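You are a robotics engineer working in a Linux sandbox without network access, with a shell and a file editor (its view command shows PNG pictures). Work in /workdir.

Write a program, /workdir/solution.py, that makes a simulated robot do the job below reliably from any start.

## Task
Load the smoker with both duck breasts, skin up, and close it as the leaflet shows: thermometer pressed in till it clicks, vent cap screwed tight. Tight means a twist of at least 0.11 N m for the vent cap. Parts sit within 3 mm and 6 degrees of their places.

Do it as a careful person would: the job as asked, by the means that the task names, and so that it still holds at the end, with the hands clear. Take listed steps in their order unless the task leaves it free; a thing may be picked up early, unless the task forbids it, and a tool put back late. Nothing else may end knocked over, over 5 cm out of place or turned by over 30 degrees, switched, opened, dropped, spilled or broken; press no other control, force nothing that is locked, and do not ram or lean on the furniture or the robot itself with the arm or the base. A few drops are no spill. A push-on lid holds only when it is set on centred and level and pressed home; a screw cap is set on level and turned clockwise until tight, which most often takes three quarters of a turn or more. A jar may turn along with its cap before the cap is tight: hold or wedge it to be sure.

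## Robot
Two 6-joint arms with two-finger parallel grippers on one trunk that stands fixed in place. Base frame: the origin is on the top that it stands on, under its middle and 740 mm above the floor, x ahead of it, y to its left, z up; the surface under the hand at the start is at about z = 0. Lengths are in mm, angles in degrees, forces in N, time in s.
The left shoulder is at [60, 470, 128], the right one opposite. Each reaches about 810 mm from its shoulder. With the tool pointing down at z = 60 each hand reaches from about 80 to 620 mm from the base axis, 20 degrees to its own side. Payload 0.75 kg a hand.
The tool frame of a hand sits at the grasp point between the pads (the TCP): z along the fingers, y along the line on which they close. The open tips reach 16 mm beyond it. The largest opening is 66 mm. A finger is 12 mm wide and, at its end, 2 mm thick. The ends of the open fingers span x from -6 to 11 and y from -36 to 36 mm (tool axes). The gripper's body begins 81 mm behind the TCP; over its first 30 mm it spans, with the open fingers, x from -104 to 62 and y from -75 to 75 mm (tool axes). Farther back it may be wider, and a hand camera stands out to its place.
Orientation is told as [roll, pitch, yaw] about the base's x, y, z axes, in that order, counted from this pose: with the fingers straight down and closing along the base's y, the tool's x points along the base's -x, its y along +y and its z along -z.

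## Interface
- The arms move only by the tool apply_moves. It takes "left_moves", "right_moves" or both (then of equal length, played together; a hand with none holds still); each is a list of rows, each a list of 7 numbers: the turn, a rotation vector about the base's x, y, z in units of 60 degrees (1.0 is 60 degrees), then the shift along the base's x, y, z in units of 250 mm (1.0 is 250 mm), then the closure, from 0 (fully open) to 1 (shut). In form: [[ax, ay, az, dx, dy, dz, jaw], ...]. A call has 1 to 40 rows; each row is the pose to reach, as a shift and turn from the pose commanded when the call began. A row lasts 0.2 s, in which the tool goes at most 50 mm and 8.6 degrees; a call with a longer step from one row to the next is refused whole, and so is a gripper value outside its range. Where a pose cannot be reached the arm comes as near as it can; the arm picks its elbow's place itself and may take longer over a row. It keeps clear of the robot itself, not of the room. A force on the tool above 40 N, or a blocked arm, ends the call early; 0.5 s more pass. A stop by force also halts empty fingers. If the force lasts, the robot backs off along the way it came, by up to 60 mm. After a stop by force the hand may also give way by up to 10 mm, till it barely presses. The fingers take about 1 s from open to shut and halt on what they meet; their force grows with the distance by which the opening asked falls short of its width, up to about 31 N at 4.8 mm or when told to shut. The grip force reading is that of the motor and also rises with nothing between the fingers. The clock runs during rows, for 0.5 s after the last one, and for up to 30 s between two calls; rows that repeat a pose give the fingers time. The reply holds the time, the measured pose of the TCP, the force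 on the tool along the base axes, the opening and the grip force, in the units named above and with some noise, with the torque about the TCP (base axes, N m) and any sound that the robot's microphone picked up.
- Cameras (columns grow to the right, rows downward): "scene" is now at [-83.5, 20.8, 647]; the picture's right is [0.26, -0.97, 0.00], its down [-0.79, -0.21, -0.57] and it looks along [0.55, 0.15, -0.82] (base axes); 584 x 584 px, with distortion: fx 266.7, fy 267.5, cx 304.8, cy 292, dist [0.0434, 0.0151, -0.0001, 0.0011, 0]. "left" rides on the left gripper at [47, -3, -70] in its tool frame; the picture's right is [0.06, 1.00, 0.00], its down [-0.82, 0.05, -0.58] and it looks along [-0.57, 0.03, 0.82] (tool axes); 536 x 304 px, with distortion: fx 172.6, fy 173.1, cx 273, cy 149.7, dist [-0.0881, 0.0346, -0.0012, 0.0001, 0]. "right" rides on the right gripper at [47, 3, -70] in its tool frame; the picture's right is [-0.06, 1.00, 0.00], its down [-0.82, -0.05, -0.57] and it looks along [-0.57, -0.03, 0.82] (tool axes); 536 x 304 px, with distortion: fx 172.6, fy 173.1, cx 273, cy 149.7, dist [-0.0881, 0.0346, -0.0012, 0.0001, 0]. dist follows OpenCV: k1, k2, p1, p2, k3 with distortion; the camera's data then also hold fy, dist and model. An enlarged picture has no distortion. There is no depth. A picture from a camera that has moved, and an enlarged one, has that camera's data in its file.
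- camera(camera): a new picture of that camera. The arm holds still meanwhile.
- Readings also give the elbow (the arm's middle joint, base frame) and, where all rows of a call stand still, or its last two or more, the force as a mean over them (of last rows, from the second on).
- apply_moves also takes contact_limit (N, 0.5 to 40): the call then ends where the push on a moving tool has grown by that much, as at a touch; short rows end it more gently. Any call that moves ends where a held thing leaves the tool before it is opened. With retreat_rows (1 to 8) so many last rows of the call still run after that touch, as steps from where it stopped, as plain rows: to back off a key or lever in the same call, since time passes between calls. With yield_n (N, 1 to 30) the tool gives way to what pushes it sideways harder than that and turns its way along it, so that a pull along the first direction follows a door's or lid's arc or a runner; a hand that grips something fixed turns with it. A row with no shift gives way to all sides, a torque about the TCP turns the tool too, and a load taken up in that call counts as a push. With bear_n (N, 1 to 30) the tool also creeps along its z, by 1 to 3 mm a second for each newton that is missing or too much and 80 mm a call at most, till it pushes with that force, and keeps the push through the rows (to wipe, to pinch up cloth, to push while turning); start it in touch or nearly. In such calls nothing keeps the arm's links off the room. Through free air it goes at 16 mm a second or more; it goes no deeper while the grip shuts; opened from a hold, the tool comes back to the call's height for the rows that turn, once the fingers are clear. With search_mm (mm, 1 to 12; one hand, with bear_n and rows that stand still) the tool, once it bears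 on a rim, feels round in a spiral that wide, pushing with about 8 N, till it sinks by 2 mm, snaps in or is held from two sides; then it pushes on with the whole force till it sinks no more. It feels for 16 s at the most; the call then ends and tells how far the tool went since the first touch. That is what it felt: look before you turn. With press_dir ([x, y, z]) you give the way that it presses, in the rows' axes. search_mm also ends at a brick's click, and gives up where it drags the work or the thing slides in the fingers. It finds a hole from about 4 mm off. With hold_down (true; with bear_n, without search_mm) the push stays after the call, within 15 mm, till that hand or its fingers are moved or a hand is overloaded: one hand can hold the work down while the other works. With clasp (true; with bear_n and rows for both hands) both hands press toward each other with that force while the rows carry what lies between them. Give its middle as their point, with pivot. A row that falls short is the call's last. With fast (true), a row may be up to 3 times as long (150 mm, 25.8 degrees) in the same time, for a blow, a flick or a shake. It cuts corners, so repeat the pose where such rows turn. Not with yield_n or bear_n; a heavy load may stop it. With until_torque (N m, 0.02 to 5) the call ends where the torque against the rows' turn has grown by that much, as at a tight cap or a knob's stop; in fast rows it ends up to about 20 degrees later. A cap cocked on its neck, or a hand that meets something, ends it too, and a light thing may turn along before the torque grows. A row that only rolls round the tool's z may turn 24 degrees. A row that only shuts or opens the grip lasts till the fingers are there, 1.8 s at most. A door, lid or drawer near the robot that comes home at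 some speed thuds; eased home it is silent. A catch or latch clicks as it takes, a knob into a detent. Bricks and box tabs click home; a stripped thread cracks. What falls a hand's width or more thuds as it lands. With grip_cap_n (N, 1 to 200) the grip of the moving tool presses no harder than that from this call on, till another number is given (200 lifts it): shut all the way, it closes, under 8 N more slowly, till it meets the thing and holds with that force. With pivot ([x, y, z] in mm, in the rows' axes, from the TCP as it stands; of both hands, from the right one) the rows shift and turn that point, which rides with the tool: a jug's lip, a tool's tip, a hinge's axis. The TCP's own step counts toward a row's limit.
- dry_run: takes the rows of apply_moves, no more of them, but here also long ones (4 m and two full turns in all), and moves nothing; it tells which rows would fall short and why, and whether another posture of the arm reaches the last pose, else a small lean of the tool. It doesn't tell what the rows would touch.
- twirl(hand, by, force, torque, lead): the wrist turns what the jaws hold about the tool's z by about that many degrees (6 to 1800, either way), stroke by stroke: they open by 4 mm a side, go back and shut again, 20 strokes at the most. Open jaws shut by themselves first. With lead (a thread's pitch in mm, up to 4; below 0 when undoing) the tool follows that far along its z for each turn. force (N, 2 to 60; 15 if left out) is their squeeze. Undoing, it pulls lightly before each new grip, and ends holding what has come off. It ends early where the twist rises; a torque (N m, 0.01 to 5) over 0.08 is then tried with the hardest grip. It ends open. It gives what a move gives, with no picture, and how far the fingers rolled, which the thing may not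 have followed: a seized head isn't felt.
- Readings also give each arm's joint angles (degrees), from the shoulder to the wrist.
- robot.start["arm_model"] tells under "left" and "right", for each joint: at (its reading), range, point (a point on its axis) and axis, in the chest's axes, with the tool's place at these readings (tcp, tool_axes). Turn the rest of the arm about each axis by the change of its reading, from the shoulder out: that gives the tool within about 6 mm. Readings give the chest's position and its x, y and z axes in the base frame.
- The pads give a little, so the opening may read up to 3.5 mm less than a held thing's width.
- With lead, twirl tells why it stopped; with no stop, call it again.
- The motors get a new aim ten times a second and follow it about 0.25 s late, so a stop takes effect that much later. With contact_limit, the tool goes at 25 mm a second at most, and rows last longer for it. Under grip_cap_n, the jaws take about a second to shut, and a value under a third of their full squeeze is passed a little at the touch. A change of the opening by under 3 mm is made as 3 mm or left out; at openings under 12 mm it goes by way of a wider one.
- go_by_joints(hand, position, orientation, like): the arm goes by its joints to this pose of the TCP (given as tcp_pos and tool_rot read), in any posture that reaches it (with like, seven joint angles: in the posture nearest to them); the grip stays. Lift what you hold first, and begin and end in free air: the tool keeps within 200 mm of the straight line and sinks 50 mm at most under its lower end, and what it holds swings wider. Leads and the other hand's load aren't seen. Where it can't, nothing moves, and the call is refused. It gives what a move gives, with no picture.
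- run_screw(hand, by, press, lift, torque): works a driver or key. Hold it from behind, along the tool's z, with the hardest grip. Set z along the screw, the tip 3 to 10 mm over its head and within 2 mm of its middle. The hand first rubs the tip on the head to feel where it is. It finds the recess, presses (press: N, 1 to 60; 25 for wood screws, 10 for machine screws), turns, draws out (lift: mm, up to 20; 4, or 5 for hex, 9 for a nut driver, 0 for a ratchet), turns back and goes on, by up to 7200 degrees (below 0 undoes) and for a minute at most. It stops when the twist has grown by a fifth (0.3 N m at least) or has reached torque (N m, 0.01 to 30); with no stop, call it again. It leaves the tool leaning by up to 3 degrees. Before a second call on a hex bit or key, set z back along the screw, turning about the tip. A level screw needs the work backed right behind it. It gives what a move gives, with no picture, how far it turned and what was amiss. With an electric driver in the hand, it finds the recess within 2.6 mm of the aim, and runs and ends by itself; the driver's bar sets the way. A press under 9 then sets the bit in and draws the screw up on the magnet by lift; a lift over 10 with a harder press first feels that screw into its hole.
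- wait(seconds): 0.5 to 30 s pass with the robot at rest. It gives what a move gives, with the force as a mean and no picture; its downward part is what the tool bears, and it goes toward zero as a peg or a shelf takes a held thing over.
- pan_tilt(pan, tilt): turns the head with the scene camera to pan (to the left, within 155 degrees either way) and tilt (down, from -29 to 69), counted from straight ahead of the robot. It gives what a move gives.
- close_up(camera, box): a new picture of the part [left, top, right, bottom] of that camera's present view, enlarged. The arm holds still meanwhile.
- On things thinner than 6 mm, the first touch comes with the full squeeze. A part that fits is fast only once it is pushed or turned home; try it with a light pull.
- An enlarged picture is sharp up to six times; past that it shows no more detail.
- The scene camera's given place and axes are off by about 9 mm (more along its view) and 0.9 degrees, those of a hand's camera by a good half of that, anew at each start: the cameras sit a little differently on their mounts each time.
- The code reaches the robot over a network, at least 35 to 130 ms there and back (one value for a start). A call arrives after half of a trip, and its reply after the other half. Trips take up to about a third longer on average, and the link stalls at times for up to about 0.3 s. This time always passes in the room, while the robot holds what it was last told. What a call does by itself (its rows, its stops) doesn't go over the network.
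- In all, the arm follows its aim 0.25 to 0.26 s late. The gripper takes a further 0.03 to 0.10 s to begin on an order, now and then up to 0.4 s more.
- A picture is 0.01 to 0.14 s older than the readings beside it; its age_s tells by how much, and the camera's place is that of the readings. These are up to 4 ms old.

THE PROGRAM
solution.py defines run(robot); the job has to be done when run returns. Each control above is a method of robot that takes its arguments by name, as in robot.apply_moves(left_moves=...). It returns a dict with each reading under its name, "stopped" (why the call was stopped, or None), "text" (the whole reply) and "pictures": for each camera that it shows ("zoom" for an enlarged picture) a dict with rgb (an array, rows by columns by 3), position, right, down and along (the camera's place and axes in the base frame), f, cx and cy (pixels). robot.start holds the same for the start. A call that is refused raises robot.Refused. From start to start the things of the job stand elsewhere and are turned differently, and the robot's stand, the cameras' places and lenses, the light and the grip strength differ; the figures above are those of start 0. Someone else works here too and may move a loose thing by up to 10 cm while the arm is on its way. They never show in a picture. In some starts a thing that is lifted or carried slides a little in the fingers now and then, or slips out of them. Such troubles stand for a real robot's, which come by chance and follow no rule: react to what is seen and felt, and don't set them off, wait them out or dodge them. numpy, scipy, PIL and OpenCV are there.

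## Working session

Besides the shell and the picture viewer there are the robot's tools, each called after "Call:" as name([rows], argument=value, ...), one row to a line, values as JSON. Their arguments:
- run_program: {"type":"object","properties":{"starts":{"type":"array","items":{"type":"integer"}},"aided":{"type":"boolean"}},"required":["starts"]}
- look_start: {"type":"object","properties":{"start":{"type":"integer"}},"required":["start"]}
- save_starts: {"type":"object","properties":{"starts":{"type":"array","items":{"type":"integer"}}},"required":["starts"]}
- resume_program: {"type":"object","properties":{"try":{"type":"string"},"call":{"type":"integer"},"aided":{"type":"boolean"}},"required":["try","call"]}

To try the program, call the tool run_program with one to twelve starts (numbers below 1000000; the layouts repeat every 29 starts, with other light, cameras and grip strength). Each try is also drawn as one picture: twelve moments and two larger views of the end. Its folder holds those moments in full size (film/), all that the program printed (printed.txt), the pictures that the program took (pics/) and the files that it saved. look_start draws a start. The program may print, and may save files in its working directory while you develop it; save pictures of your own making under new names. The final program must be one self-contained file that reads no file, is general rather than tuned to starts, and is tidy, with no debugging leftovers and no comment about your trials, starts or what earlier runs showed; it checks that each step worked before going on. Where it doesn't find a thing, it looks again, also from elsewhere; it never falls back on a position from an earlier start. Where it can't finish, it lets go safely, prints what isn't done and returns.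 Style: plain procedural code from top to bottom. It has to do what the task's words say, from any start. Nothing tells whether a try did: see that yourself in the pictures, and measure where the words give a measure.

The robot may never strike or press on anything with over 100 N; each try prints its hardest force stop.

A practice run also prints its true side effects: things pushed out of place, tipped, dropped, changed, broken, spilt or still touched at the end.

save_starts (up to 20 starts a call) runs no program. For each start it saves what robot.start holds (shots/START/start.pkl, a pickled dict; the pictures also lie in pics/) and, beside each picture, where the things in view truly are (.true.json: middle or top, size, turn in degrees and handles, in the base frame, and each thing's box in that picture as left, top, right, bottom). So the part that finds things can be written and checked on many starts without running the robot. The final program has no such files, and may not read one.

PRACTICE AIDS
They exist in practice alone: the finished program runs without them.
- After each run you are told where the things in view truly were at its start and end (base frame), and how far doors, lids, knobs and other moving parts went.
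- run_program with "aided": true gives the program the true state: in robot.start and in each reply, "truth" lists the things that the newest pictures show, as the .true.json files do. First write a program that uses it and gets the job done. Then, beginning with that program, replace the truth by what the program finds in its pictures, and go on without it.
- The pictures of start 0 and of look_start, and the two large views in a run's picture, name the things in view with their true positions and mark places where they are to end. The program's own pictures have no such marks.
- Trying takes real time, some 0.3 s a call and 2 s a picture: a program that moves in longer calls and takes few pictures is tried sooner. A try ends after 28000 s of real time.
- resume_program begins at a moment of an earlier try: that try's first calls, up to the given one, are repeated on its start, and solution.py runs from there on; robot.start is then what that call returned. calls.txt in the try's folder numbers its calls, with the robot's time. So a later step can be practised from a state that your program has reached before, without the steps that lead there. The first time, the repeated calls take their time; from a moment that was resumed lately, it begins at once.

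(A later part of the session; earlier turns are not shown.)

Call:
run_program(starts=[203,206,207,208,209,211,212,214,217,218,219,220], aided=true)

```text
start 203: the program ran to its end; ended at 1124 s after 1294 calls; force stops 13, the hardest at 60 N; side effects: none; picture: runs/025_start203/film.png
truly, at the start (base frame, mm): smoker pan middle [319.0, 218.0, 47.0], turned -89.0 degrees; steel cup middle [227.0, 439.0, 17.0], turned -53.0 degrees; oak chip puck middle [381.0, 404.0, 19.0], turned 178.0 degrees; drip tray middle [239.0, 620.0, 20.0], turned 90.0 degrees; wire rack middle [460.0, 610.0, 37.0], turned -90.0 degrees; duck breast middle [132.0, -14.0, 13.0], turned 147.0 degrees; duck breast middle [280.0, -155.0, 22.0], turned -93.0 degrees; smoker lid middle [443.0, -90.0, 29.0], turned -90.0 degrees; dial thermometer middle [238.0, -226.0, 34.0], turned -90.0 degrees; vent cap middle [314.0, 14.0, 18.0], turned -3.0 degrees; blue tea towel middle [324.0, -389.0, 27.0], its own corners [[218.0, -320.0, 1.0], [353.0, -393.0, 1.0], [464.0, -375.0, 4.0], [229.0, -360.0, 38.0]], 15% lying open; rack board middle [373.0, 565.0, 5.0], turned -90.0 degrees; duck board middle [373.0, -110.0, 22.0], turned -90.0 degrees; smoker leaflet middle [643.0, 220.0, 133.0], turned -90.0 degrees
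truly, at the end (base frame, mm): smoker pan middle [319.0, 218.0, 47.0], turned -89.0 degrees; steel cup middle [320.0, 219.0, 12.0], turned -52.0 degrees; oak chip puck middle [321.0, 219.0, 19.0], turned 129.0 degrees; drip tray middle [319.0, 217.0, 41.0], turned 90.0 degrees; wire rack middle [320.0, 218.0, 62.0], turned 91.0 degrees; duck breast middle [319.0, 269.0, 75.0], turned -91.0 degrees; smoker lid middle [318.0, 219.0, 107.0], turned -89.0 degrees; dial thermometer middle [319.0, 121.0, 97.0], turned -14.0 degrees; vent cap middle [317.0, 307.0, 107.0], turned 27.0 degrees; blue tea towel middle [324.0, -389.0, 27.0], its own corners [[218.0, -320.0, 1.0], [353.0, -393.0, 1.0], [464.0, -375.0, 4.0], [229.0, -360.0, 38.0]], 15% lying open; rack board middle [373.0, 565.0, 5.0], turned -90.0 degrees
The smoker is loaded and closed.

start 206: the program ran to its end; ended at 658 s after 598 calls; force stops 0; side effects: none; picture: runs/025_start206/film.png
truly, at the start (base frame, mm): smoker pan middle [348.0, 236.0, 47.0], turned -160.0 degrees; steel cup middle [263.0, 435.0, 17.0], turned -90.0 degrees; oak chip puck middle [458.0, 437.0, 19.0], turned -20.0 degrees; drip tray middle [242.0, 627.0, 20.0], turned -11.0 degrees; wire rack middle [460.0, 610.0, 37.0], turned -90.0 degrees; duck breast middle [309.0, -28.0, 22.0], turned -171.0 degrees; duck breast middle [280.0, -155.0, 22.0], turned -93.0 degrees; smoker lid middle [443.0, -90.0, 29.0], turned -90.0 degrees; dial thermometer middle [263.0, -230.0, 35.0], turned -90.0 degrees; vent cap middle [182.0, -33.0, 9.0], turned 52.0 degrees; blue tea towel middle [324.0, -389.0, 27.0], its own corners [[218.0, -320.0, 1.0], [353.0, -393.0, 1.0], [464.0, -375.0, 4.0], [229.0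, -360.0, 38.0]], 15% lying open; rack board middle [373.0, 565.0, 5.0], turned -90.0 degrees; smoker leaflet middle [648.0, 229.0, 133.0], turned -89.0 degrees; duck board middle [373.0, -110.0, 22.0], turned -90.0 degrees
truly, at the end (base frame, mm): smoker pan middle [420.0, 302.0, 47.0], turned -171.0 degrees; steel cup middle [419.0, 301.0, 12.0], turned -126.0 degrees; oak chip puck middle [420.0, 301.0, 19.0], turned -57.0 degrees; drip tray middle [422.0, 302.0, 41.0], turned -171.0 degrees; wire rack middle [420.0, 301.0, 62.0], turned -171.0 degrees; duck breast middle [309.0, -27.0, 22.0], turned -171.0 degrees; duck breast middle [275.0, 182.0, 13.0], turned 16.0 degrees; smoker lid middle [443.0, -89.0, 29.0], turned -90.0 degrees; dial thermometer middle [263.0, -229.0, 35.0], turned -90.0 degrees; vent cap middle [182.0, -33.0, 9.0], turned 52.0 degrees; blue tea towel middle [324.0, -389.0, 27.0], its own corners [[218.0, -320.0, 1.0], [353.0, -393.0, 1.0], [464.0, -375.0, 4.0], [229.0, -360.0, 38.0]], 15% lying open; rack board middle [373.0, 566.0, 5.0], turned -90.0 degrees
Not done: duck1, duck2, lid, thermometer, cap

start 207: the program ran to its end; ended at 1094 s after 863 calls; force stops 0; side effects: none; picture: runs/025_start207/film.png
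truly, at the start (base frame, mm): smoker pan middle [333.0, 65.0, 47.0], turned -155.0 degrees; steel cup middle [294.0, 300.0, 17.0], turned -90.0 degrees; oak chip puck middle [431.0, 294.0, 19.0], turned -98.0 degrees; drip tray middle [296.0, 476.0, 20.0], turned -93.0 degrees; wire rack middle [460.0, 460.0, 37.0], turned -90.0 degrees; duck breast middle [199.0, -296.0, 19.0], turned -73.0 degrees; duck breast middle [314.0, -337.0, 22.0], turned 6.0 degrees; smoker lid middle [443.0, -249.0, 29.0], turned -89.0 degrees; dial thermometer middle [233.0, -377.0, 22.0], turned -16.0 degrees; vent cap middle [260.0, -123.0, 18.0], turned -74.0 degrees; duck board middle [373.0, -270.0, 22.0], turned -89.0 degrees; rack board middle [373.0, 415.0, 5.0], turned -90.0 degrees; smoker leaflet middle [646.0, 106.0, 133.0], turned -90.0 degrees
truly, at the end (base frame, mm): smoker pan middle [333.0, 65.0, 47.0], turned -155.0 degrees; steel cup middle [334.0, 66.0, 12.0], turned -111.0 degrees; oak chip puck middle [335.0, 67.0, 19.0], turned -133.0 degrees; drip tray middle [335.0, 65.0, 41.0], turned -155.0 degrees; wire rack middle [332.0, 65.0, 62.0], turned -155.0 degrees; duck breast middle [144.0, -1.0, 13.0], turned -121.0 degrees; duck breast middle [287.0, 44.0, 75.0], turned 23.0 degrees; smoker lid middle [443.0, -249.0, 29.0], turned -89.0 degrees; dial thermometer middle [233.0, -377.0, 22.0], turned -16.0 degrees; vent cap middle [260.0, -123.0, 18.0], turned -74.0 degrees; blue tea towel middle [324.0, -539.0, 27.0], its own corners [[218.0, -470.0, 1.0], [353.0, -543.0, 1.0], [464.0, -525.0, 4.0], [229.0, -510.0, 38.0]], 15% lying open; rack board middle [373.0, 415.0, 5.0], turned -90.0 degrees; duck board middle [373.0, -270.0, 22.0], turned -89.0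 degrees
Not done: duck2, lid, thermometer, cap

start 208: the program ran to its end; ended at 778 s after 820 calls; force stops 0; side effects: none; picture: runs/025_start208/film.png
truly, at the start (base frame, mm): smoker pan middle [324.0, -90.0, 47.0], turned -1.0 degrees; steel cup middle [386.0, 205.0, 17.0], turned -172.0 degrees; oak chip puck middle [181.0, 180.0, 19.0], turned 92.0 degrees; drip tray middle [245.0, 360.0, 20.0], turned -90.0 degrees; wire rack middle [410.0, 360.0, 37.0], turned -90.0 degrees; duck breast middle [151.0, -226.0, 20.0], turned 85.0 degrees; duck breast middle [265.0, -447.0, 22.0], turned -1.0 degrees; smoker lid middle [451.0, -389.0, 29.0], turned -102.0 degrees; dial thermometer middle [280.0, -314.0, 22.0], turned 96.0 degrees; vent cap middle [20.0, -275.0, 9.0], turned 73.0 degrees; smoker leaflet middle [593.0, -24.0, 133.0], turned -91.0 degrees; duck board middle [323.0, -360.0, 22.0], turned -90.0 degrees; rack board middle [323.0, 315.0, 5.0], turned -90.0 degrees
truly, at the end (base frame, mm): smoker pan middle [323.0, -90.0, 47.0], turned -1.0 degrees; steel cup middle [324.0, -90.0, 12.0], turned 143.0 degrees; drip tray middle [322.0, -90.0, 41.0], turned 180.0 degrees; wire rack middle [322.0, -91.0, 62.0], turned 179.0 degrees; smoker lid middle [322.0, -91.0, 107.0], turned -1.0 degrees; dial thermometer middle [420.0, -93.0, 97.0], turned -1.0 degrees; vent cap middle [234.0, -90.0, 107.0], turned 27.0 degrees; duck board middle [323.0, -360.0, 22.0], turned -90.0 degrees; blue tea towel middle [274.0, -639.0, 27.0], its own corners [[168.0, -569.0, 1.0], [303.0, -643.0, 1.0], [414.0, -625.0, 4.0], [180.0, -610.0, 38.0]], 15% lying open; rack board middle [323.0, 315.0, 5.0], turned -90.0 degrees
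The smoker is loaded and closed.

start 209: the program ran to its end; ended at 1394 s after 1417 calls; force stops 1, the hardest at 53 N; side effects: none; picture: runs/025_start209/film.png
truly, at the start (base frame, mm): smoker pan middle [337.0, 217.0, 47.0], turned -145.0 degrees; steel cup middle [220.0, 425.0, 17.0], turned 9.0 degrees; oak chip puck middle [455.0, 449.0, 19.0], turned 50.0 degrees; drip tray middle [252.0, 629.0, 20.0], turned -60.0 degrees; wire rack middle [460.0, 610.0, 37.0], turned -90.0 degrees; duck breast middle [280.0, -65.0, 22.0], turned -85.0 degrees; duck breast middle [172.0, -174.0, 18.0], turned 101.0 degrees; smoker lid middle [443.0, -90.0, 29.0], turned -90.0 degrees; dial thermometer middle [349.0, -321.0, 25.0], turned 169.0 degrees; vent cap middle [73.0, -58.0, 9.0], turned 63.0 degrees; blue tea towel middle [324.0, -389.0, 27.0], its own corners [[218.0, -320.0, 1.0], [353.0, -393.0, 1.0], [464.0, -375.0, 4.0], [229.0, -360.0, 38.0]], 15% lying open; rack board middle [373.0, 565.0, 5.0], turned -90.0 degrees; duck board middle [373.0, -110.0, 22.0], turned -90.0 degrees
truly, at the end (base frame, mm): smoker pan middle [337.0, 218.0, 47.0], turned -146.0 degrees; steel cup middle [338.0, 218.0, 12.0], turned -45.0 degrees; oak chip puck middle [338.0, 218.0, 19.0], turned 12.0 degrees; drip tray middle [337.0, 218.0, 41.0], turned -146.0 degrees; wire rack middle [337.0, 217.0, 62.0], turned -146.0 degrees; duck breast middle [356.0, 71.0, 13.0], turned 78.0 degrees; smoker lid middle [338.0, 217.0, 107.0], turned 34.0 degrees; dial thermometer middle [419.0, 273.0, 97.0], turned -165.0 degrees; vent cap middle [265.0, 168.0, 107.0], turned 7.0 degrees; blue tea towel middle [324.0, -389.0, 27.0], its own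 corners [[218.0, -320.0, 1.0], [353.0, -393.0, 1.0], [463.0, -375.0, 4.0], [229.0, -360.0, 37.0]], 15% lying open; rack board middle [373.0, 565.0, 5.0], turned -90.0 degrees
The smoker is loaded and closed.

start 211: the program ran to its end; ended at 733 s after 858 calls; force stops 0; side effects: none; picture: runs/025_start211/film.png
truly, at the start (base frame, mm): smoker pan middle [313.0, 39.0, 47.0], turned 23.0 degrees; steel cup middle [263.0, 235.0, 17.0], turned -90.0 degrees; oak chip puck middle [341.0, 227.0, 19.0], turned -65.0 degrees; drip tray middle [295.0, 410.0, 20.0], turned -90.0 degrees; wire rack middle [460.0, 410.0, 37.0], turned -90.0 degrees; duck breast middle [256.0, -272.0, 22.0], turned -84.0 degrees; duck breast middle [258.0, -362.0, 22.0], turned -92.0 degrees; smoker lid middle [420.0, -294.0, 29.0], turned -89.0 degrees; dial thermometer middle [242.0, -437.0, 35.0], turned -89.0 degrees; vent cap middle [297.0, -182.0, 18.0], turned 67.0 degrees; duck board middle [350.0, -315.0, 22.0], turned -89.0 degrees; rack board middle [373.0, 365.0, 5.0], turned -90.0 degrees; smoker leaflet middle [643.0, 17.0, 133.0], turned -90.0 degrees
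truly, at the end (base frame, mm): smoker pan middle [313.0, 39.0, 47.0], turned 23.0 degrees; steel cup middle [314.0, 39.0, 12.0], turned -97.0 degrees; oak chip puck middle [315.0, 40.0, 19.0], turned -72.0 degrees; drip tray middle [314.0, 38.0, 41.0], turned -157.0 degrees; wire rack middle [312.0, 40.0, 62.0], turned -157.0 degrees; duck breast middle [268.0, 19.0, 75.0], turned 22.0 degrees; smoker lid middle [313.0, 38.0, 107.0], turned 23.0 degrees; dial thermometer middle [403.0, 77.0, 97.0], turned 38.0 degrees; vent cap middle [232.0, 4.0, 107.0], turned 147.0 degrees; blue tea towel middle [324.0, -589.0, 27.0], its own corners [[218.0, -519.0, 1.0], [353.0, -593.0, 1.0], [464.0, -575.0, 4.0], [230.0, -560.0, 38.0]], 15% lying open; rack board middle [373.0, 365.0, 5.0], turned -90.0 degrees; duck board middle [350.0, -315.0, 22.0], turned -89.0 degrees
The smoker is loaded and closed.

start 212: the program ran to its end; ended at 1164 s after 1393 calls; force stops 5, the hardest at 53 N; side effects: none; picture: runs/025_start212/film.png
truly, at the start (base frame, mm): smoker pan middle [317.0, 215.0, 47.0], turned -89.0 degrees; steel cup middle [281.0, 417.0, 17.0], turned -108.0 degrees; oak chip puck middle [376.0, 437.0, 19.0], turned -89.0 degrees; drip tray middle [237.0, 628.0, 20.0], turned 88.0 degrees; wire rack middle [442.0, 623.0, 37.0], turned -88.0 degrees; duck breast middle [245.0, -62.0, 22.0], turned 82.0 degrees; duck breast middle [279.0, -155.0, 22.0], turned -91.0 degrees; smoker lid middle [439.0, -83.0, 29.0], turned -88.0 degrees; dial thermometer middle [265.0, -231.0, 35.0], turned -88.0 degrees; vent cap middle [217.0, 12.0, 18.0], turned 33.0 degrees; blue tea towel middle [324.0, -389.0, 27.0], its own corners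 [[218.0, -320.0, 1.0], [353.0, -393.0, 1.0], [464.0, -375.0, 4.0], [229.0, -360.0, 38.0]], 15% lying open; rack board middle [357.0, 574.0, 5.0], turned -88.0 degrees; duck board middle [370.0, -106.0, 22.0], turned -88.0 degrees; smoker leaflet middle [648.0, 266.0, 133.0], turned -91.0 degrees
truly, at the end (base frame, mm): smoker pan middle [351.0, 272.0, 47.0], turned -92.0 degrees; steel cup middle [350.0, 272.0, 12.0], turned -154.0 degrees; oak chip puck middle [350.0, 272.0, 19.0], turned -137.0 degrees; drip tray middle [350.0, 274.0, 41.0], turned -92.0 degrees; wire rack middle [351.0, 271.0, 62.0], turned -92.0 degrees; smoker lid middle [351.0, 272.0, 107.0], turned -92.0 degrees; dial thermometer middle [347.0, 174.0, 97.0], turned -29.0 degrees; vent cap middle [355.0, 360.0, 107.0], turned 77.0 degrees; blue tea towel middle [324.0, -389.0, 27.0], its own corners [[218.0, -320.0, 1.0], [353.0, -393.0, 1.0], [464.0, -375.0, 4.0], [229.0, -360.0, 38.0]], 15% lying open; rack board middle [357.0, 574.0, 5.0], turned -88.0 degrees
The smoker is loaded and closed.

start 214: the program ran to its end; ended at 836 s after 975 calls; force stops 0; side effects: none; picture: runs/025_start214/film.png
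truly, at the start (base frame, mm): smoker pan middle [332.0, 19.0, 47.0], turned -46.0 degrees; steel cup middle [265.0, 243.0, 17.0], turned -89.0 degrees; oak chip puck middle [385.0, 259.0, 19.0], turned -32.0 degrees; drip tray middle [296.0, 419.0, 20.0], turned -89.0 degrees; wire rack middle [461.0, 420.0, 37.0], turned -89.0 degrees; duck breast middle [272.0, -267.0, 22.0], turned -84.0 degrees; duck breast middle [232.0, -358.0, 22.0], turned 81.0 degrees; smoker lid middle [435.0, -289.0, 29.0], turned -89.0 degrees; dial thermometer middle [257.0, -432.0, 35.0], turned -89.0 degrees; vent cap middle [138.0, -223.0, 9.0], turned 18.0 degrees; duck board middle [365.0, -310.0, 22.0], turned -89.0 degrees; rack board middle [374.0, 374.0, 5.0], turned -89.0 degrees; smoker leaflet middle [651.0, 10.0, 133.0], turned -90.0 degrees
truly, at the end (base frame, mm): smoker pan middle [332.0, 20.0, 47.0], turned -46.0 degrees; steel cup middle [330.0, 19.0, 12.0], turned -105.0 degrees; oak chip puck middle [331.0, 20.0, 19.0], turned -68.0 degrees; drip tray middle [332.0, 19.0, 41.0], turned 133.0 degrees; wire rack middle [331.0, 20.0, 62.0], turned 134.0 degrees; smoker lid middle [332.0, 21.0, 107.0], turned -46.0 degrees; dial thermometer middle [400.0, -49.0, 97.0], turned -45.0 degrees; vent cap middle [270.0, 85.0, 107.0], turned 15.0 degrees; blue tea towel middle [324.0, -589.0, 27.0], its own corners [[218.0, -519.0, 1.0], [353.0, -593.0, 1.0], [464.0, -575.0, 4.0], [230.0, -560.0, 38.0]], 15% lying open; rack board middle [374.0, 374.0, 5.0], turned -89.0 degrees; duck board middle [365.0, -310.0, 22.0], turned -89.0 degrees
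The smoker is loaded and closed.

start 217: the program ran to its end; ended at 1027 s after 1219 calls; force stops 0; side effects: none; picture: runs/025_start217/film.png
truly, at the start (base frame, mm): smoker pan middle [353.0, 0.0, 47.0], turned 25.0 degrees; steel cup middle [218.0, 225.0, 17.0], turned -167.0 degrees; oak chip puck middle [348.0, 196.0, 16.0], turned -125.0 degrees; drip tray middle [288.0, 414.0, 20.0], turned -90.0 degrees; wire rack middle [453.0, 415.0, 37.0], turned -90.0 degrees; duck breast middle [266.0, -215.0, 22.0], turned 122.0 degrees; duck breast middle [280.0, -355.0, 22.0], turned -93.0 degrees; smoker lid middle [443.0, -290.0, 29.0], turned -90.0 degrees; dial thermometer middle [280.0, -434.0, 34.0], turned -152.0 degrees; vent cap middle [86.0, -263.0, 9.0], turned -15.0 degrees; duck board middle [373.0, -310.0, 22.0], turned -90.0 degrees; smoker leaflet middle [644.0, 31.0, 133.0], turned -90.0 degrees; rack board middle [366.0, 370.0, 5.0], turned -90.0 degrees
truly, at the end (base frame, mm): smoker pan middle [353.0, 0.0, 47.0], turned 25.0 degrees; steel cup middle [354.0, 0.0, 12.0], turned -175.0 degrees; oak chip puck middle [354.0, -1.0, 19.0], turned -173.0 degrees; drip tray middle [353.0, -2.0, 41.0], turned -155.0 degrees; wire rack middle [350.0, 1.0, 62.0], turned -155.0 degrees; duck breast middle [399.0, 21.0, 75.0], turned -157.0 degrees; duck breast middle [308.0, -20.0, 75.0], turned 23.0 degrees; smoker lid middle [353.0, 0.0, 107.0], turned 25.0 degrees; dial thermometer middle [442.0, 41.0, 97.0], turned -68.0 degrees; vent cap middle [273.0, -37.0, 107.0], turned -58.0 degrees; blue tea towel middle [324.0, -589.0, 27.0], its own corners [[218.0, -520.0, 1.0], [353.0, -593.0, 1.0], [464.0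, -575.0, 4.0], [229.0, -560.0, 38.0]], 15% lying open; rack board middle [366.0, 370.0, 5.0], turned -90.0 degrees; duck board middle [373.0, -310.0, 22.0], turned -90.0 degrees
The smoker is loaded and closed.

start 218: the program ran to its end; ended at 1281 s after 1544 calls; force stops 3, the hardest at 45 N; side effects: none; picture: runs/025_start218/film.png
truly, at the start (base frame, mm): smoker pan middle [308.0, 220.0, 47.0], turned -90.0 degrees; steel cup middle [455.0, 352.0, 8.0], turned -38.0 degrees; oak chip puck middle [294.0, 429.0, 19.0], turned -96.0 degrees; drip tray middle [240.0, 614.0, 20.0], turned 100.0 degrees; wire rack middle [445.0, 599.0, 37.0], turned -99.0 degrees; duck breast middle [254.0, -65.0, 22.0], turned -80.0 degrees; duck breast middle [263.0, -155.0, 22.0], turned -88.0 degrees; smoker lid middle [419.0, -75.0, 29.0], turned -85.0 degrees; dial thermometer middle [253.0, -231.0, 35.0], turned -85.0 degrees; vent cap middle [295.0, 6.0, 18.0], turned 82.0 degrees; blue tea towel middle [324.0, -389.0, 27.0], its own corners [[218.0, -320.0, 1.0], [353.0, -393.0, 1.0], [464.0, -375.0, 4.0], [229.0, -360.0, 38.0]], 15% lying open; rack board middle [352.0, 568.0, 5.0], turned -99.0 degrees; duck board middle [351.0, -101.0, 22.0], turned -85.0 degrees; smoker leaflet middle [643.0, 220.0, 133.0], turned -90.0 degrees
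truly, at the end (base frame, mm): smoker pan middle [308.0, 220.0, 47.0], turned -90.0 degrees; steel cup middle [308.0, 219.0, 12.0], turned -64.0 degrees; oak chip puck middle [309.0, 219.0, 19.0], turned -143.0 degrees; drip tray middle [308.0, 219.0, 41.0], turned 90.0 degrees; wire rack middle [309.0, 219.0, 62.0], turned -90.0 degrees; duck breast middle [306.0, 170.0, 75.0], turned -92.0 degrees; duck breast middle [307.0, 270.0, 75.0], turned -92.0 degrees; smoker lid middle [309.0, 219.0, 107.0], turned -90.0 degrees; dial thermometer middle [309.0, 121.0, 97.0], turned -101.0 degrees; vent cap middle [309.0, 307.0, 107.0], turned 111.0 degrees; blue tea towel middle [324.0, -389.0, 27.0], its own corners [[218.0, -320.0, 1.0], [353.0, -393.0, 1.0], [464.0, -375.0, 4.0], [229.0, -360.0, 38.0]], 15% lying open; rack board middle [352.0, 568.0, 5.0], turned -99.0 degrees
The smoker is loaded and closed.

start 219: the program ran to its end; ended at 1004 s after 625 calls; force stops 0; side effects: none; picture: runs/025_start219/film.png
truly, at the start (base frame, mm): smoker pan middle [328.0, 140.0, 47.0], turned -10.0 degrees; steel cup middle [220.0, 311.0, 17.0], turned -12.0 degrees; oak chip puck middle [335.0, 345.0, 19.0], turned 84.0 degrees; drip tray middle [294.0, 505.0, 20.0], turned -91.0 degrees; wire rack middle [459.0, 502.0, 37.0], turned -91.0 degrees; duck breast middle [280.0, -165.0, 22.0], turned -85.0 degrees; duck breast middle [165.0, -265.0, 13.0], turned -5.0 degrees; smoker lid middle [443.0, -190.0, 29.0], turned -90.0 degrees; dial thermometer middle [263.0, -330.0, 35.0], turned -90.0 degrees; vent cap middle [166.0, -87.0, 9.0], turned 41.0 degrees; duck board middle [373.0, -210.0, 22.0], turned -90.0 degrees; smoker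 leaflet middle [642.0, 140.0, 133.0], turned -90.0 degrees; rack board middle [371.0, 459.0, 5.0], turned -91.0 degrees
truly, at the end (base frame, mm): smoker pan middle [328.0, 140.0, 47.0], turned -10.0 degrees; steel cup middle [329.0, 140.0, 12.0], turned -20.0 degrees; oak chip puck middle [328.0, 139.0, 19.0], turned 60.0 degrees; drip tray middle [329.0, 140.0, 41.0], turned 170.0 degrees; wire rack middle [329.0, 139.0, 62.0], turned 171.0 degrees; duck breast middle [281.0, 149.0, 75.0], turned -11.0 degrees; duck breast middle [165.0, -265.0, 13.0], turned -5.0 degrees; smoker lid middle [443.0, -190.0, 29.0], turned -90.0 degrees; dial thermometer middle [263.0, -330.0, 35.0], turned -90.0 degrees; vent cap middle [166.0, -87.0, 9.0], turned 41.0 degrees; blue tea towel middle [324.0, -489.0, 27.0], its own corners [[218.0, -420.0, 1.0], [353.0, -493.0, 1.0], [464.0, -475.0, 4.0], [229.0, -460.0, 38.0]], 15% lying open; rack board middle [371.0, 459.0, 5.0], turned -91.0 degrees; duck board middle [373.0, -210.0, 22.0], turned -90.0 degrees
Not done: duck1, duck2, lid, thermometer, cap

start 220: the program ran to its end; ended at 735 s after 835 calls; force stops 0; side effects: none; picture: runs/025_start220/film.png
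truly, at the start (base frame, mm): smoker pan middle [372.0, 65.0, 47.0], turned -15.0 degrees; steel cup middle [263.0, 235.0, 17.0], turned -90.0 degrees; oak chip puck middle [341.0, 224.0, 19.0], turned -164.0 degrees; drip tray middle [295.0, 410.0, 20.0], turned -90.0 degrees; wire rack middle [460.0, 410.0, 37.0], turned -90.0 degrees; duck breast middle [280.0, -265.0, 22.0], turned -85.0 degrees; duck breast middle [280.0, -355.0, 22.0], turned -93.0 degrees; smoker lid middle [523.0, -329.0, 29.0], turned -12.0 degrees; dial thermometer middle [263.0, -430.0, 35.0], turned -90.0 degrees; vent cap middle [219.0, -168.0, 15.0], turned 30.0 degrees; duck board middle [373.0, -310.0, 22.0], turned -90.0 degrees; rack board middle [373.0, 365.0, 5.0], turned -90.0 degrees; smoker leaflet middle [643.0, 20.0, 133.0], turned -90.0 degrees
truly, at the end (base frame, mm): smoker pan middle [372.0, 65.0, 47.0], turned -15.0 degrees; steel cup middle [373.0, 64.0, 12.0], turned -90.0 degrees; oak chip puck middle [373.0, 65.0, 19.0], turned -146.0 degrees; drip tray middle [373.0, 65.0, 41.0], turned 165.0 degrees; wire rack middle [371.0, 66.0, 62.0], turned 165.0 degrees; duck breast middle [322.0, 78.0, 75.0], turned -17.0 degrees; smoker lid middle [372.0, 66.0, 107.0], turned -15.0 degrees; dial thermometer middle [466.0, 40.0, 97.0], turned 30.0 degrees; vent cap middle [287.0, 90.0, 107.0], turned -56.0 degrees; blue tea towel middle [324.0, -589.0, 27.0], its own corners [[218.0, -520.0, 1.0], [353.0, -593.0, 1.0], [464.0, -575.0, 4.0], [229.0, -560.0, 38.0]], 15% lying open; rack board middle [373.0, 365.0, 5.0], turned -90.0 degrees; duck board middle [373.0, -310.0, 22.0], turned -90.0 degrees
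The smoker is loaded and closed.
```

```bash
cd /workdir/dev; cp -r src src_v3; python lg.py 025
```

```text
== 203 L0 cu:l0 pu:l0 tr:l0 [228 close_in rack left] [231 take rack left] ra:l10 du1:r8 > du1:l0 du2:l8 li:l32 [466 STOP the force on the tool passed its limit at 51] [466 travel left false] [466 put lid] [470 STOP the force on the tool passed its limit at 60] [470 travel left false] [476 STOP the force on the tool passed its limit at 40] [476 travel left false] [476 put lid] [478 STOP the force on the tool passed its limit at 40] [479 STOP the force on the tool passed its limit at 40] [479 travel left false] [483 STOP the force on the tool passed its limit at 40] [483 travel left false] [483 put lid] [487 STOP the force on the tool passed its limit at 40] [487 travel left false] [491 STOP the force on the tool passed its limit at 40] [491 travel left false] [491 put lid] [494 STOP the force on the tool passed its limit at 40] [495 STOP the force on the tool passed its limit at 50] [495 travel lef
      cup 1,-1,4 | puc 1,-2,10 | tra -1,0,30 y-1 | rac -0,-1,34 y0 | duc 51,-1,62 y-2 | duc -49,1,62 y-2 | lid 1,1,88 y0 | the -97,2,72 | cap 89,0,98
== 206 L3 cu:l0 pu:l0 tr:l0 ra:l0 du1:r16 > du1:l16 [292 put duck1] [294 SLIP] [296 find_pan] [296 take_stock duck1] [305 set_down duck1] [325 plan duck1 none] [366 plan duck1 none] [404 plan duck1 none] [439 plan duck1 none] [480 plan duck1 none] [517 plan duck1 none] [553 plan duck1 none] [589 plan duck1 none] [622 plan duck1 none] [655 install duck1] END t655 cpu313
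      cup -1,-1,4 | puc -0,-1,10 | tra 2,-0,30 y0 | rac -0,-1,34 y0 | duc -161,-308,9 y0 | duc -162,-96,0 y7
== 207 L4 cu:l0 pu:l0 tr:l0 ra:l0 du1:r8 du2:r40 [363 in_place tray] [363 in_place tray] du2:l8 > [389 plan duck1 none] [434 plan duck1 none] [475 plan duck1 none] [519 plan duck1 none] [535 lay_aside duck1] ra:l24 > [583 mend ['tray', 'rack', 'duck2'] false] tr:l0 ra:l24 [688 plan duck2 none] [688 plan duck2 none] [688 plan duck2 none] [688 plan duck2 none] [688 plan duck2 none] [688 plan duck2 none] [688 plan duck2 none] [688 plan duck2 none] [688 plan duck2 none] [688 plan duck2 none] [688 plan duck2 none] [688 plan duck2 none] [688 install duck2] END t688 cpu683
      cup 1,0,4 | puc 3,1,10 | tra 2,-1,30 y0 | rac -1,0,34 y0 | duc -51,0,62 y-2 | duc -199,20,0 y34
== 208 L5 cu:l0 > cu:r0 pu:l24 tr:l24 ra:l26 [327 close_in duck1 right] [330 take duck1 right] du1:r0 du2:r0 li:r0 th:r16 ca:r0 END t778 cpu77
      cup 1,0,4 | puc 0,0,10 | tra -1,-0,30 y1 | rac -1,-1,34 y0 | duc 50,1,62 y-1 | duc -49,0,62 y-1 | lid -1,-1,88 y0 | the 97,-1,72 | cap -89,-2,98
== 209 L6 cu:l0 pu:l0 tr:l0 ra:l0 du1:l16 du2:r0 > du2:l0 [338 in_place tray] [338 in_place tray] [338 plan duck2 none] [380 plan duck2 none] [423 plan duck2 none] [461 plan duck2 none] [478 lay_aside duck2] du1:l0 > ra:l32 > [561 mend ['tray', 'rack', 'duck1'] false] tr:l0 [630 hat pose from this posture; short by 0.0 mm and 3.0 degrees)] ra:l26 du1:l0 li:l32 [750 STOP the arm was blocked; the commanded pose is n] [750 travel left false] [750 put lid] [754 STOP the force on the tool passed its limit at 53] [754 travel left false] [799 put lid] [908 put lid] [964 put lid] > [1010 close_in lid left] [1014 take lid left] li:l16 th:r164 th:l164 > ca:l16 END t1394 cpu267
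      cup 1,-1,4 | puc 1,-1,10 | tra -0,-0,30 y0 | rac -1,-1,34 y0 | duc -50,-0,62 y-2 | duc 49,1,62 y-2 | lid 0,-1,88 y0 | the 99,-0,72 | cap -88,-1,98
== 211 L8 cu:l0 pu:l0 tr:l0 ra:l0 du1:r8 du2:r32 li:r16 th:r32 ca:r0 END t733 cpu75
      cup 1,-0,4 | puc 2,0,10 | tra 0,-1,30 y0 | rac -0,1,34 y0 | duc -49,-1,62 y-1 | duc 50,2,62 y-2 | lid -0,-1,88 y0 | the 98,-0,72 | cap -88,-1,98
== 212 L9 cu:l0 pu:l0 tr:l0 ra:l0 du1:r16 > du1:l16 [288 put duck1] [313 in_place tray] [313 in_place tray] du1:l40 > ra:l21 > [374 mend ['tray', 'rack', 'duck1'] false] tr:l0 ra:l21 du1:l40 du2:l0 li:l32 [575 STOP the force on the tool passed its limit at 50] [575 travel left false] [575 put lid] [579 STOP the force on the tool passed its limit at 53] [579 travel left false] [583 STOP the force on the tool passed its limit at 40] [583 travel left false] [583 put lid] [586 w 2: the arm is stretched; short by 18.0 mm and 2.0 degrees)] [586 travel left false] [590 STOP the force on the tool passed its limit at 40] [590 travel left false] [590 put lid] [594 STOP the force on the tool passed its limit at 47] [594 travel left false] [646 put lid] [700 put lid] [758 put lid] [781 w 24: the arm is stretched; short by 3.0 mm and 2.0 degrees)] [781 travel left false] [781 set_down lid] > [829 close_in lid 
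      cup 0,-1,4 | puc 0,-1,10 | tra -2,-1,30 y0 | rac 1,0,34 y0 | duc 51,-0,62 y-3 | duc -50,-1,62 y-2 | lid 0,0,88 y0 | the 98,-1,72 | cap -88,1,98
== 214 L11 cu:l0 pu:l0 tr:l0 ra:l10 [305 in_place rack] [305 in_place rack] [305 mend ['rack'] false] ra:r13 du1:r0 du2:r16 li:r8 th:r8 [577 in_place thermometer] ca:r16 END t836 cpu83
      cup -1,-2,4 | puc -1,-1,10 | tra 1,-1,30 y-1 | rac -1,-1,34 y0 | duc 49,-3,62 y-2 | duc -52,-2,62 y-2 | lid -1,1,88 y0 | the 97,1,72 | cap -90,1,98
== 217 L14 cu:l8 pu:l8 [164 in_place puck] [164 seated puck left] [188 take puck right] [239 take puck left] pu:l8 tr:l8 ra:l8 du1:r0 du2:r24 [578 SLIP] [578 thud] [578 travel right false] [578 put duck2] du2:r24 li:r8 th:r32 ca:r0 END t1027 cpu117
      cup 1,-0,4 | puc 0,-1,10 | tra -1,-2,30 y0 | rac -2,2,34 y0 | duc -49,1,62 y-2 | duc 51,-0,62 y-2 | lid 0,0,88 y0 | the 98,-0,72 | cap -88,0,98
== 218 L15 cu:l0 pu:l0 tr:l0 ra:l0 du1:r16 > du1:l16 [266 in_place tray] [266 in_place tray] du1:l32 > ra:l32 > [335 mend ['tray', 'rack', 'duck1'] false] tr:l0 ra:l24 du1:l0 du2:l8 li:l24 [528 STOP the force on the tool passed its limit at 40] [528 travel left false] [528 put lid] [531 STOP the force on the tool passed its limit at 45] [531 travel left false] [536 STOP the force on the tool passed its limit at 40] [536 travel left false] [536 put lid] [726 put lid] [877 put lid] > [933 close_in lid left] [936 take lid left] li:l0 th:r32 ca:l0 END t1281 cpu132
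      cup -1,0,4 | puc -1,-1,10 | tra -1,0,30 y0 | rac -1,-1,34 y0 | duc 50,1,62 y-2 | duc -50,2,62 y-2 | lid -1,-1,88 y0 | the -99,-1,72 | cap 87,-1,98
== 219 L16 cu:l0 pu:l0 tr:l0 ra:l0 du1:r40 [330 in_place duck1] [330 seated duck1 right] [336 plan duck1 none] [399 plan duck1 none] [458 plan duck1 none] [520 plan duck1 none] [581 plan duck1 none] [639 plan duck1 none] [694 plan duck1 none] [754 plan duck1 none] [817 plan duck1 none] [876 plan duck1 none] [942 plan duck1 none] [975 install duck1] END t975 cpu601
      cup 1,0,4 | puc 0,-1,10 | tra 1,0,30 y0 | rac 1,-1,34 y1 | duc -48,1,62 y-1 | duc -90,-427,0 y5
== 220 L17 cu:l0 pu:l0 tr:l0 [161 SLIP] [161 travel left false] [161 put tray] tr:l0 ra:l0 du1:r16 du2:r16 > du2:r40 li:r24 th:r32 ca:r24 END t735 cpu80
      cup 1,-1,4 | puc 1,0,10 | tra 1,0,30 y0 | rac -1,1,34 y0 | duc -52,-0,62 y-2 | duc 48,1,62 y-3 | lid -0,1,88 y0 | the 97,0,72 | cap -89,2,98
```

```bash
cd /workdir/runs/025_start203; awk -F'[][]' '$2>=440 && $2<=530' log.txt | cut -c1-170 | head -70; cd /workdir/dev; cat t12.py
```

```text
[443]   see#268 s pan ok q0.77 n170 m0.3 d 0.0 -0.0 0.0 0.0 -0.0 -0.0
[443]   see#268 s duck2 ok q0.66 n97 m1.2 d 0.0 -0.4 -0.5 1.1 -0.6 0.5
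[443]   off duck2 1.6 0.5 0.7 xy -49.4 1.5 F 
[443]   see#269 s pan ok q0.77 n170 m0.2 d 0.0 -0.0 0.0 0.0 -0.0 -0.0
[443]   see#269 s duck2 ok q0.66 n97 m0.3 d -0.1 -0.0 0.0 0.0 -0.0 0.3
[443]   off duck2 1.5 0.2 0.5 xy -49.2 1.3 F 
[443]   off duck2 1.5 0.2 0.5 xy -49.2 1.3 F 
[443] IN_PLACE duck2 True cpu 63
[443] SEATED duck2 left True cpu 63
[443] TRUE duck1 -49.0 0.9 62.0 yaw 178 tilt 0 | believed -49.2 1.3 62.2 tilt 0
[443] TRUE duck2 50.0 -0.9 62.0 yaw 178 tilt 0 | believed -49.2 1.3 62.2 tilt 0
[443] INSTALL duck2 True cpu 63
[443]   see#271 s pan ok q0.77 n170 m0.2 d 0.0 -0.0 0.0 0.0 -0.0 -0.0
[443]   see#271 s tray ok q0.56 n110 m0.3 d 0.1 0.0 -0.0 -0.0 0.0 -0.0
[443]   off tray 1.4 0.1 0.3 xy -0.8 -1.1 F 
[443]   see#272 s pan ok q0.77 n170 m0.2 d 0.0 -0.0 0.0 0.0 -0.0 -0.0
[443]   see#272 s tray ok q0.55 n110 m0.3 d 0.0 -0.0 -0.0 -0.0 0.0 -0.0
[443]   off tray 1.4 0.1 0.2 xy -0.8 -1.2 F 
[443]   off tray 1.4 0.1 0.2 xy -0.8 -1.2 F 
[443] IN_PLACE tray True cpu 63
[443]   see#273 s pan ok q0.77 n170 m0.2 d 0.0 -0.0 0.0 0.0 -0.0 -0.0
[443]   see#273 s rack ok q0.69 n138 m0.1 d 0.0 0.0 0.0 -0.0 -0.0 -0.0
[443]   off rack 1.0 0.3 0.2 xy 0.5 -0.9 F 
[443]   see#274 s pan ok q0.77 n170 m0.2 d 0.0 -0.0 0.0 0.0 -0.0 -0.0
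[443]   see#274 s rack ok q0.70 n138 m0.1 d -0.0 0.0 0.0 -0.0 -0.0 -0.0
[443]   off rack 1.1 0.2 0.2 xy 0.5 -0.9 F 
[443]   off rack 1.1 0.2 0.2 xy 0.5 -0.9 F 
[443] IN_PLACE rack True cpu 64
[443]   see#275 s pan ok q0.77 n170 m0.2 d 0.0 -0.0 0.0 0.0 -0.0 -0.0
[443]   see#275 s duck1 ok q0.71 n97 m0.2 d -0.0 -0.0 0.0 -0.0 -0.0 -0.0
[443]   off duck1 0.5 0.2 0.4 xy 50.5 -0.0 F 
[443]   see#276 s pan ok q0.77 n170 m0.2 d 0.0 -0.0 0.0 0.0 -0.0 -0.0
[443]   see#276 s duck1 ok q0.70 n97 m0.2 d -0.0 0.0 0.0 -0.0 -0.0 0.0
[443]   off duck1 0.5 0.2 0.4 xy 50.5 -0.0 F 
[443]   off duck1 0.5 0.2 0.4 xy 50.5 -0.0 F 
[443] IN_PLACE duck1 True cpu 64
[443]   see#277 s pan ok q0.77 n170 m0.2 d 0.0 -0.0 0.0 0.0 -0.0 -0.0
[443]   see#277 s duck2 ok q0.66 n97 m0.1 d 0.0 0.0 0.0 0.0 -0.0 0.0
[443]   off duck2 1.5 0.2 0.6 xy -49.2 1.3 F 
[443]   see#278 s pan ok q0.77 n170 m0.2 d 0.0 -0.0 0.0 0.0 -0.0 -0.0
[443]   see#278 s duck2 ok q0.66 n97 m0.1 d 0.0 -0.0 0.0 0.0 -0.0 0.0
[443]   off duck2 1.5 0.1 0.6 xy -49.2 1.2 F 
[443]   off duck2 1.5 0.1 0.6 xy -49.2 1.2 F 
[443] IN_PLACE duck2 True cpu 64
[443]   see#291 s lid ok q0.75 n226 m0.1 d 0.0 -0.0 -0.0 0.0 0.0 0.0
[443] LOCATE lid True cpu 65
[443] PLAN lid left seat lean 32 0.0 0.0 87.5 180
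[454]   jaw l 61 -> 60.7 F0.0 moved -0.2 -1.2 -0.0
[454]   see#292 l lid ok q0.65 n121 m1.1 d 2.2 -1.8 0.1 -0.0 -0.0 -0.2
[456]   see#293 l lid ok q0.65 n116 m1.2 d 0.4 0.2 0.6 -0.3 0.2 -0.3
[458]   see#294 l lid ok q0.58 n107 m0.9 d 0.3 0.0 0.6 -0.2 0.1 0.0
[460] CLOSE_IN lid left True cpu 66
[461]   jaw l 0 -> 37.0 F28.0 moved -0.7 -0.5 0.2
[463]   see#295 l lid ok q0.69 n47 m0.8 d 1.0 -0.1 0.3 -0.3 -0.1 -0.1
[463] TAKE lid left True cpu 66
[463] PLAN lid left seat lean 32 0.0 0.0 87.5 180
[466]   STOP stopped in row 7 (left hand): the force on the tool passed its limit at 51 N (the readings are from after the stop); the commanded pose is now the measured o
[466] TRAVEL left False
[466] PUT lid False cpu 66
[470]   STOP stopped in row 6 (left hand): the force on the tool passed its limit at 60 N (the readings are from after the stop); the commanded pose is now the measured o
[470] TRAVEL left False
[470]   see#296 l lid ok q0.65 n54 m1.8 d 4.1 2.1 -0.2 5.3 -8.5 -0.7
[470]   see#309 s pan ok q0.66 n105 m0.4 d -0.0 -0.1 0.0 0.0 -0.0 -0.0
[470] FIND_PAN True cpu 67
[470]   see#310 s cap ok q0.89 n64 m0.2 d 0.1 -0.0 0.1 0.0 -0.1 -0.0
[470]   see#311 s thermometer ok q0.71 n107 m0.3 d 0.1 -0.0 0.1 -0.0 -0.0 0.0
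[470] TAKE_STOCK lid True cpu 67
[470] RECOVER lid None cpu 67
[470] TRUE lid -298.0 -111.8 85.5 yaw 178 tilt 5 | believed -297.6 -113.3 71.8 tilt 3
[470] PLAN lid left seat lean 22 0.0 0.0 87.5 0
from off import *
D=pickle.load(open(f'/workdir/runs/{sys.argv[1]}/drv.pkl','rb')); h=sys.argv[2]
for d in D:
    c,q,F,M,t=d[h]
    if float(sys.argv[3])<=t<=float(sys.argv[4]):
        T=links(h,q)[2]; print(f'{t:.0f}',T[:3,3],'span %.0f'%norm(T[:3,3]-HAND*T[:3,2]-SHOULDER[h]),'q',np.round(q),'c-q',c-q,'F',F)
```

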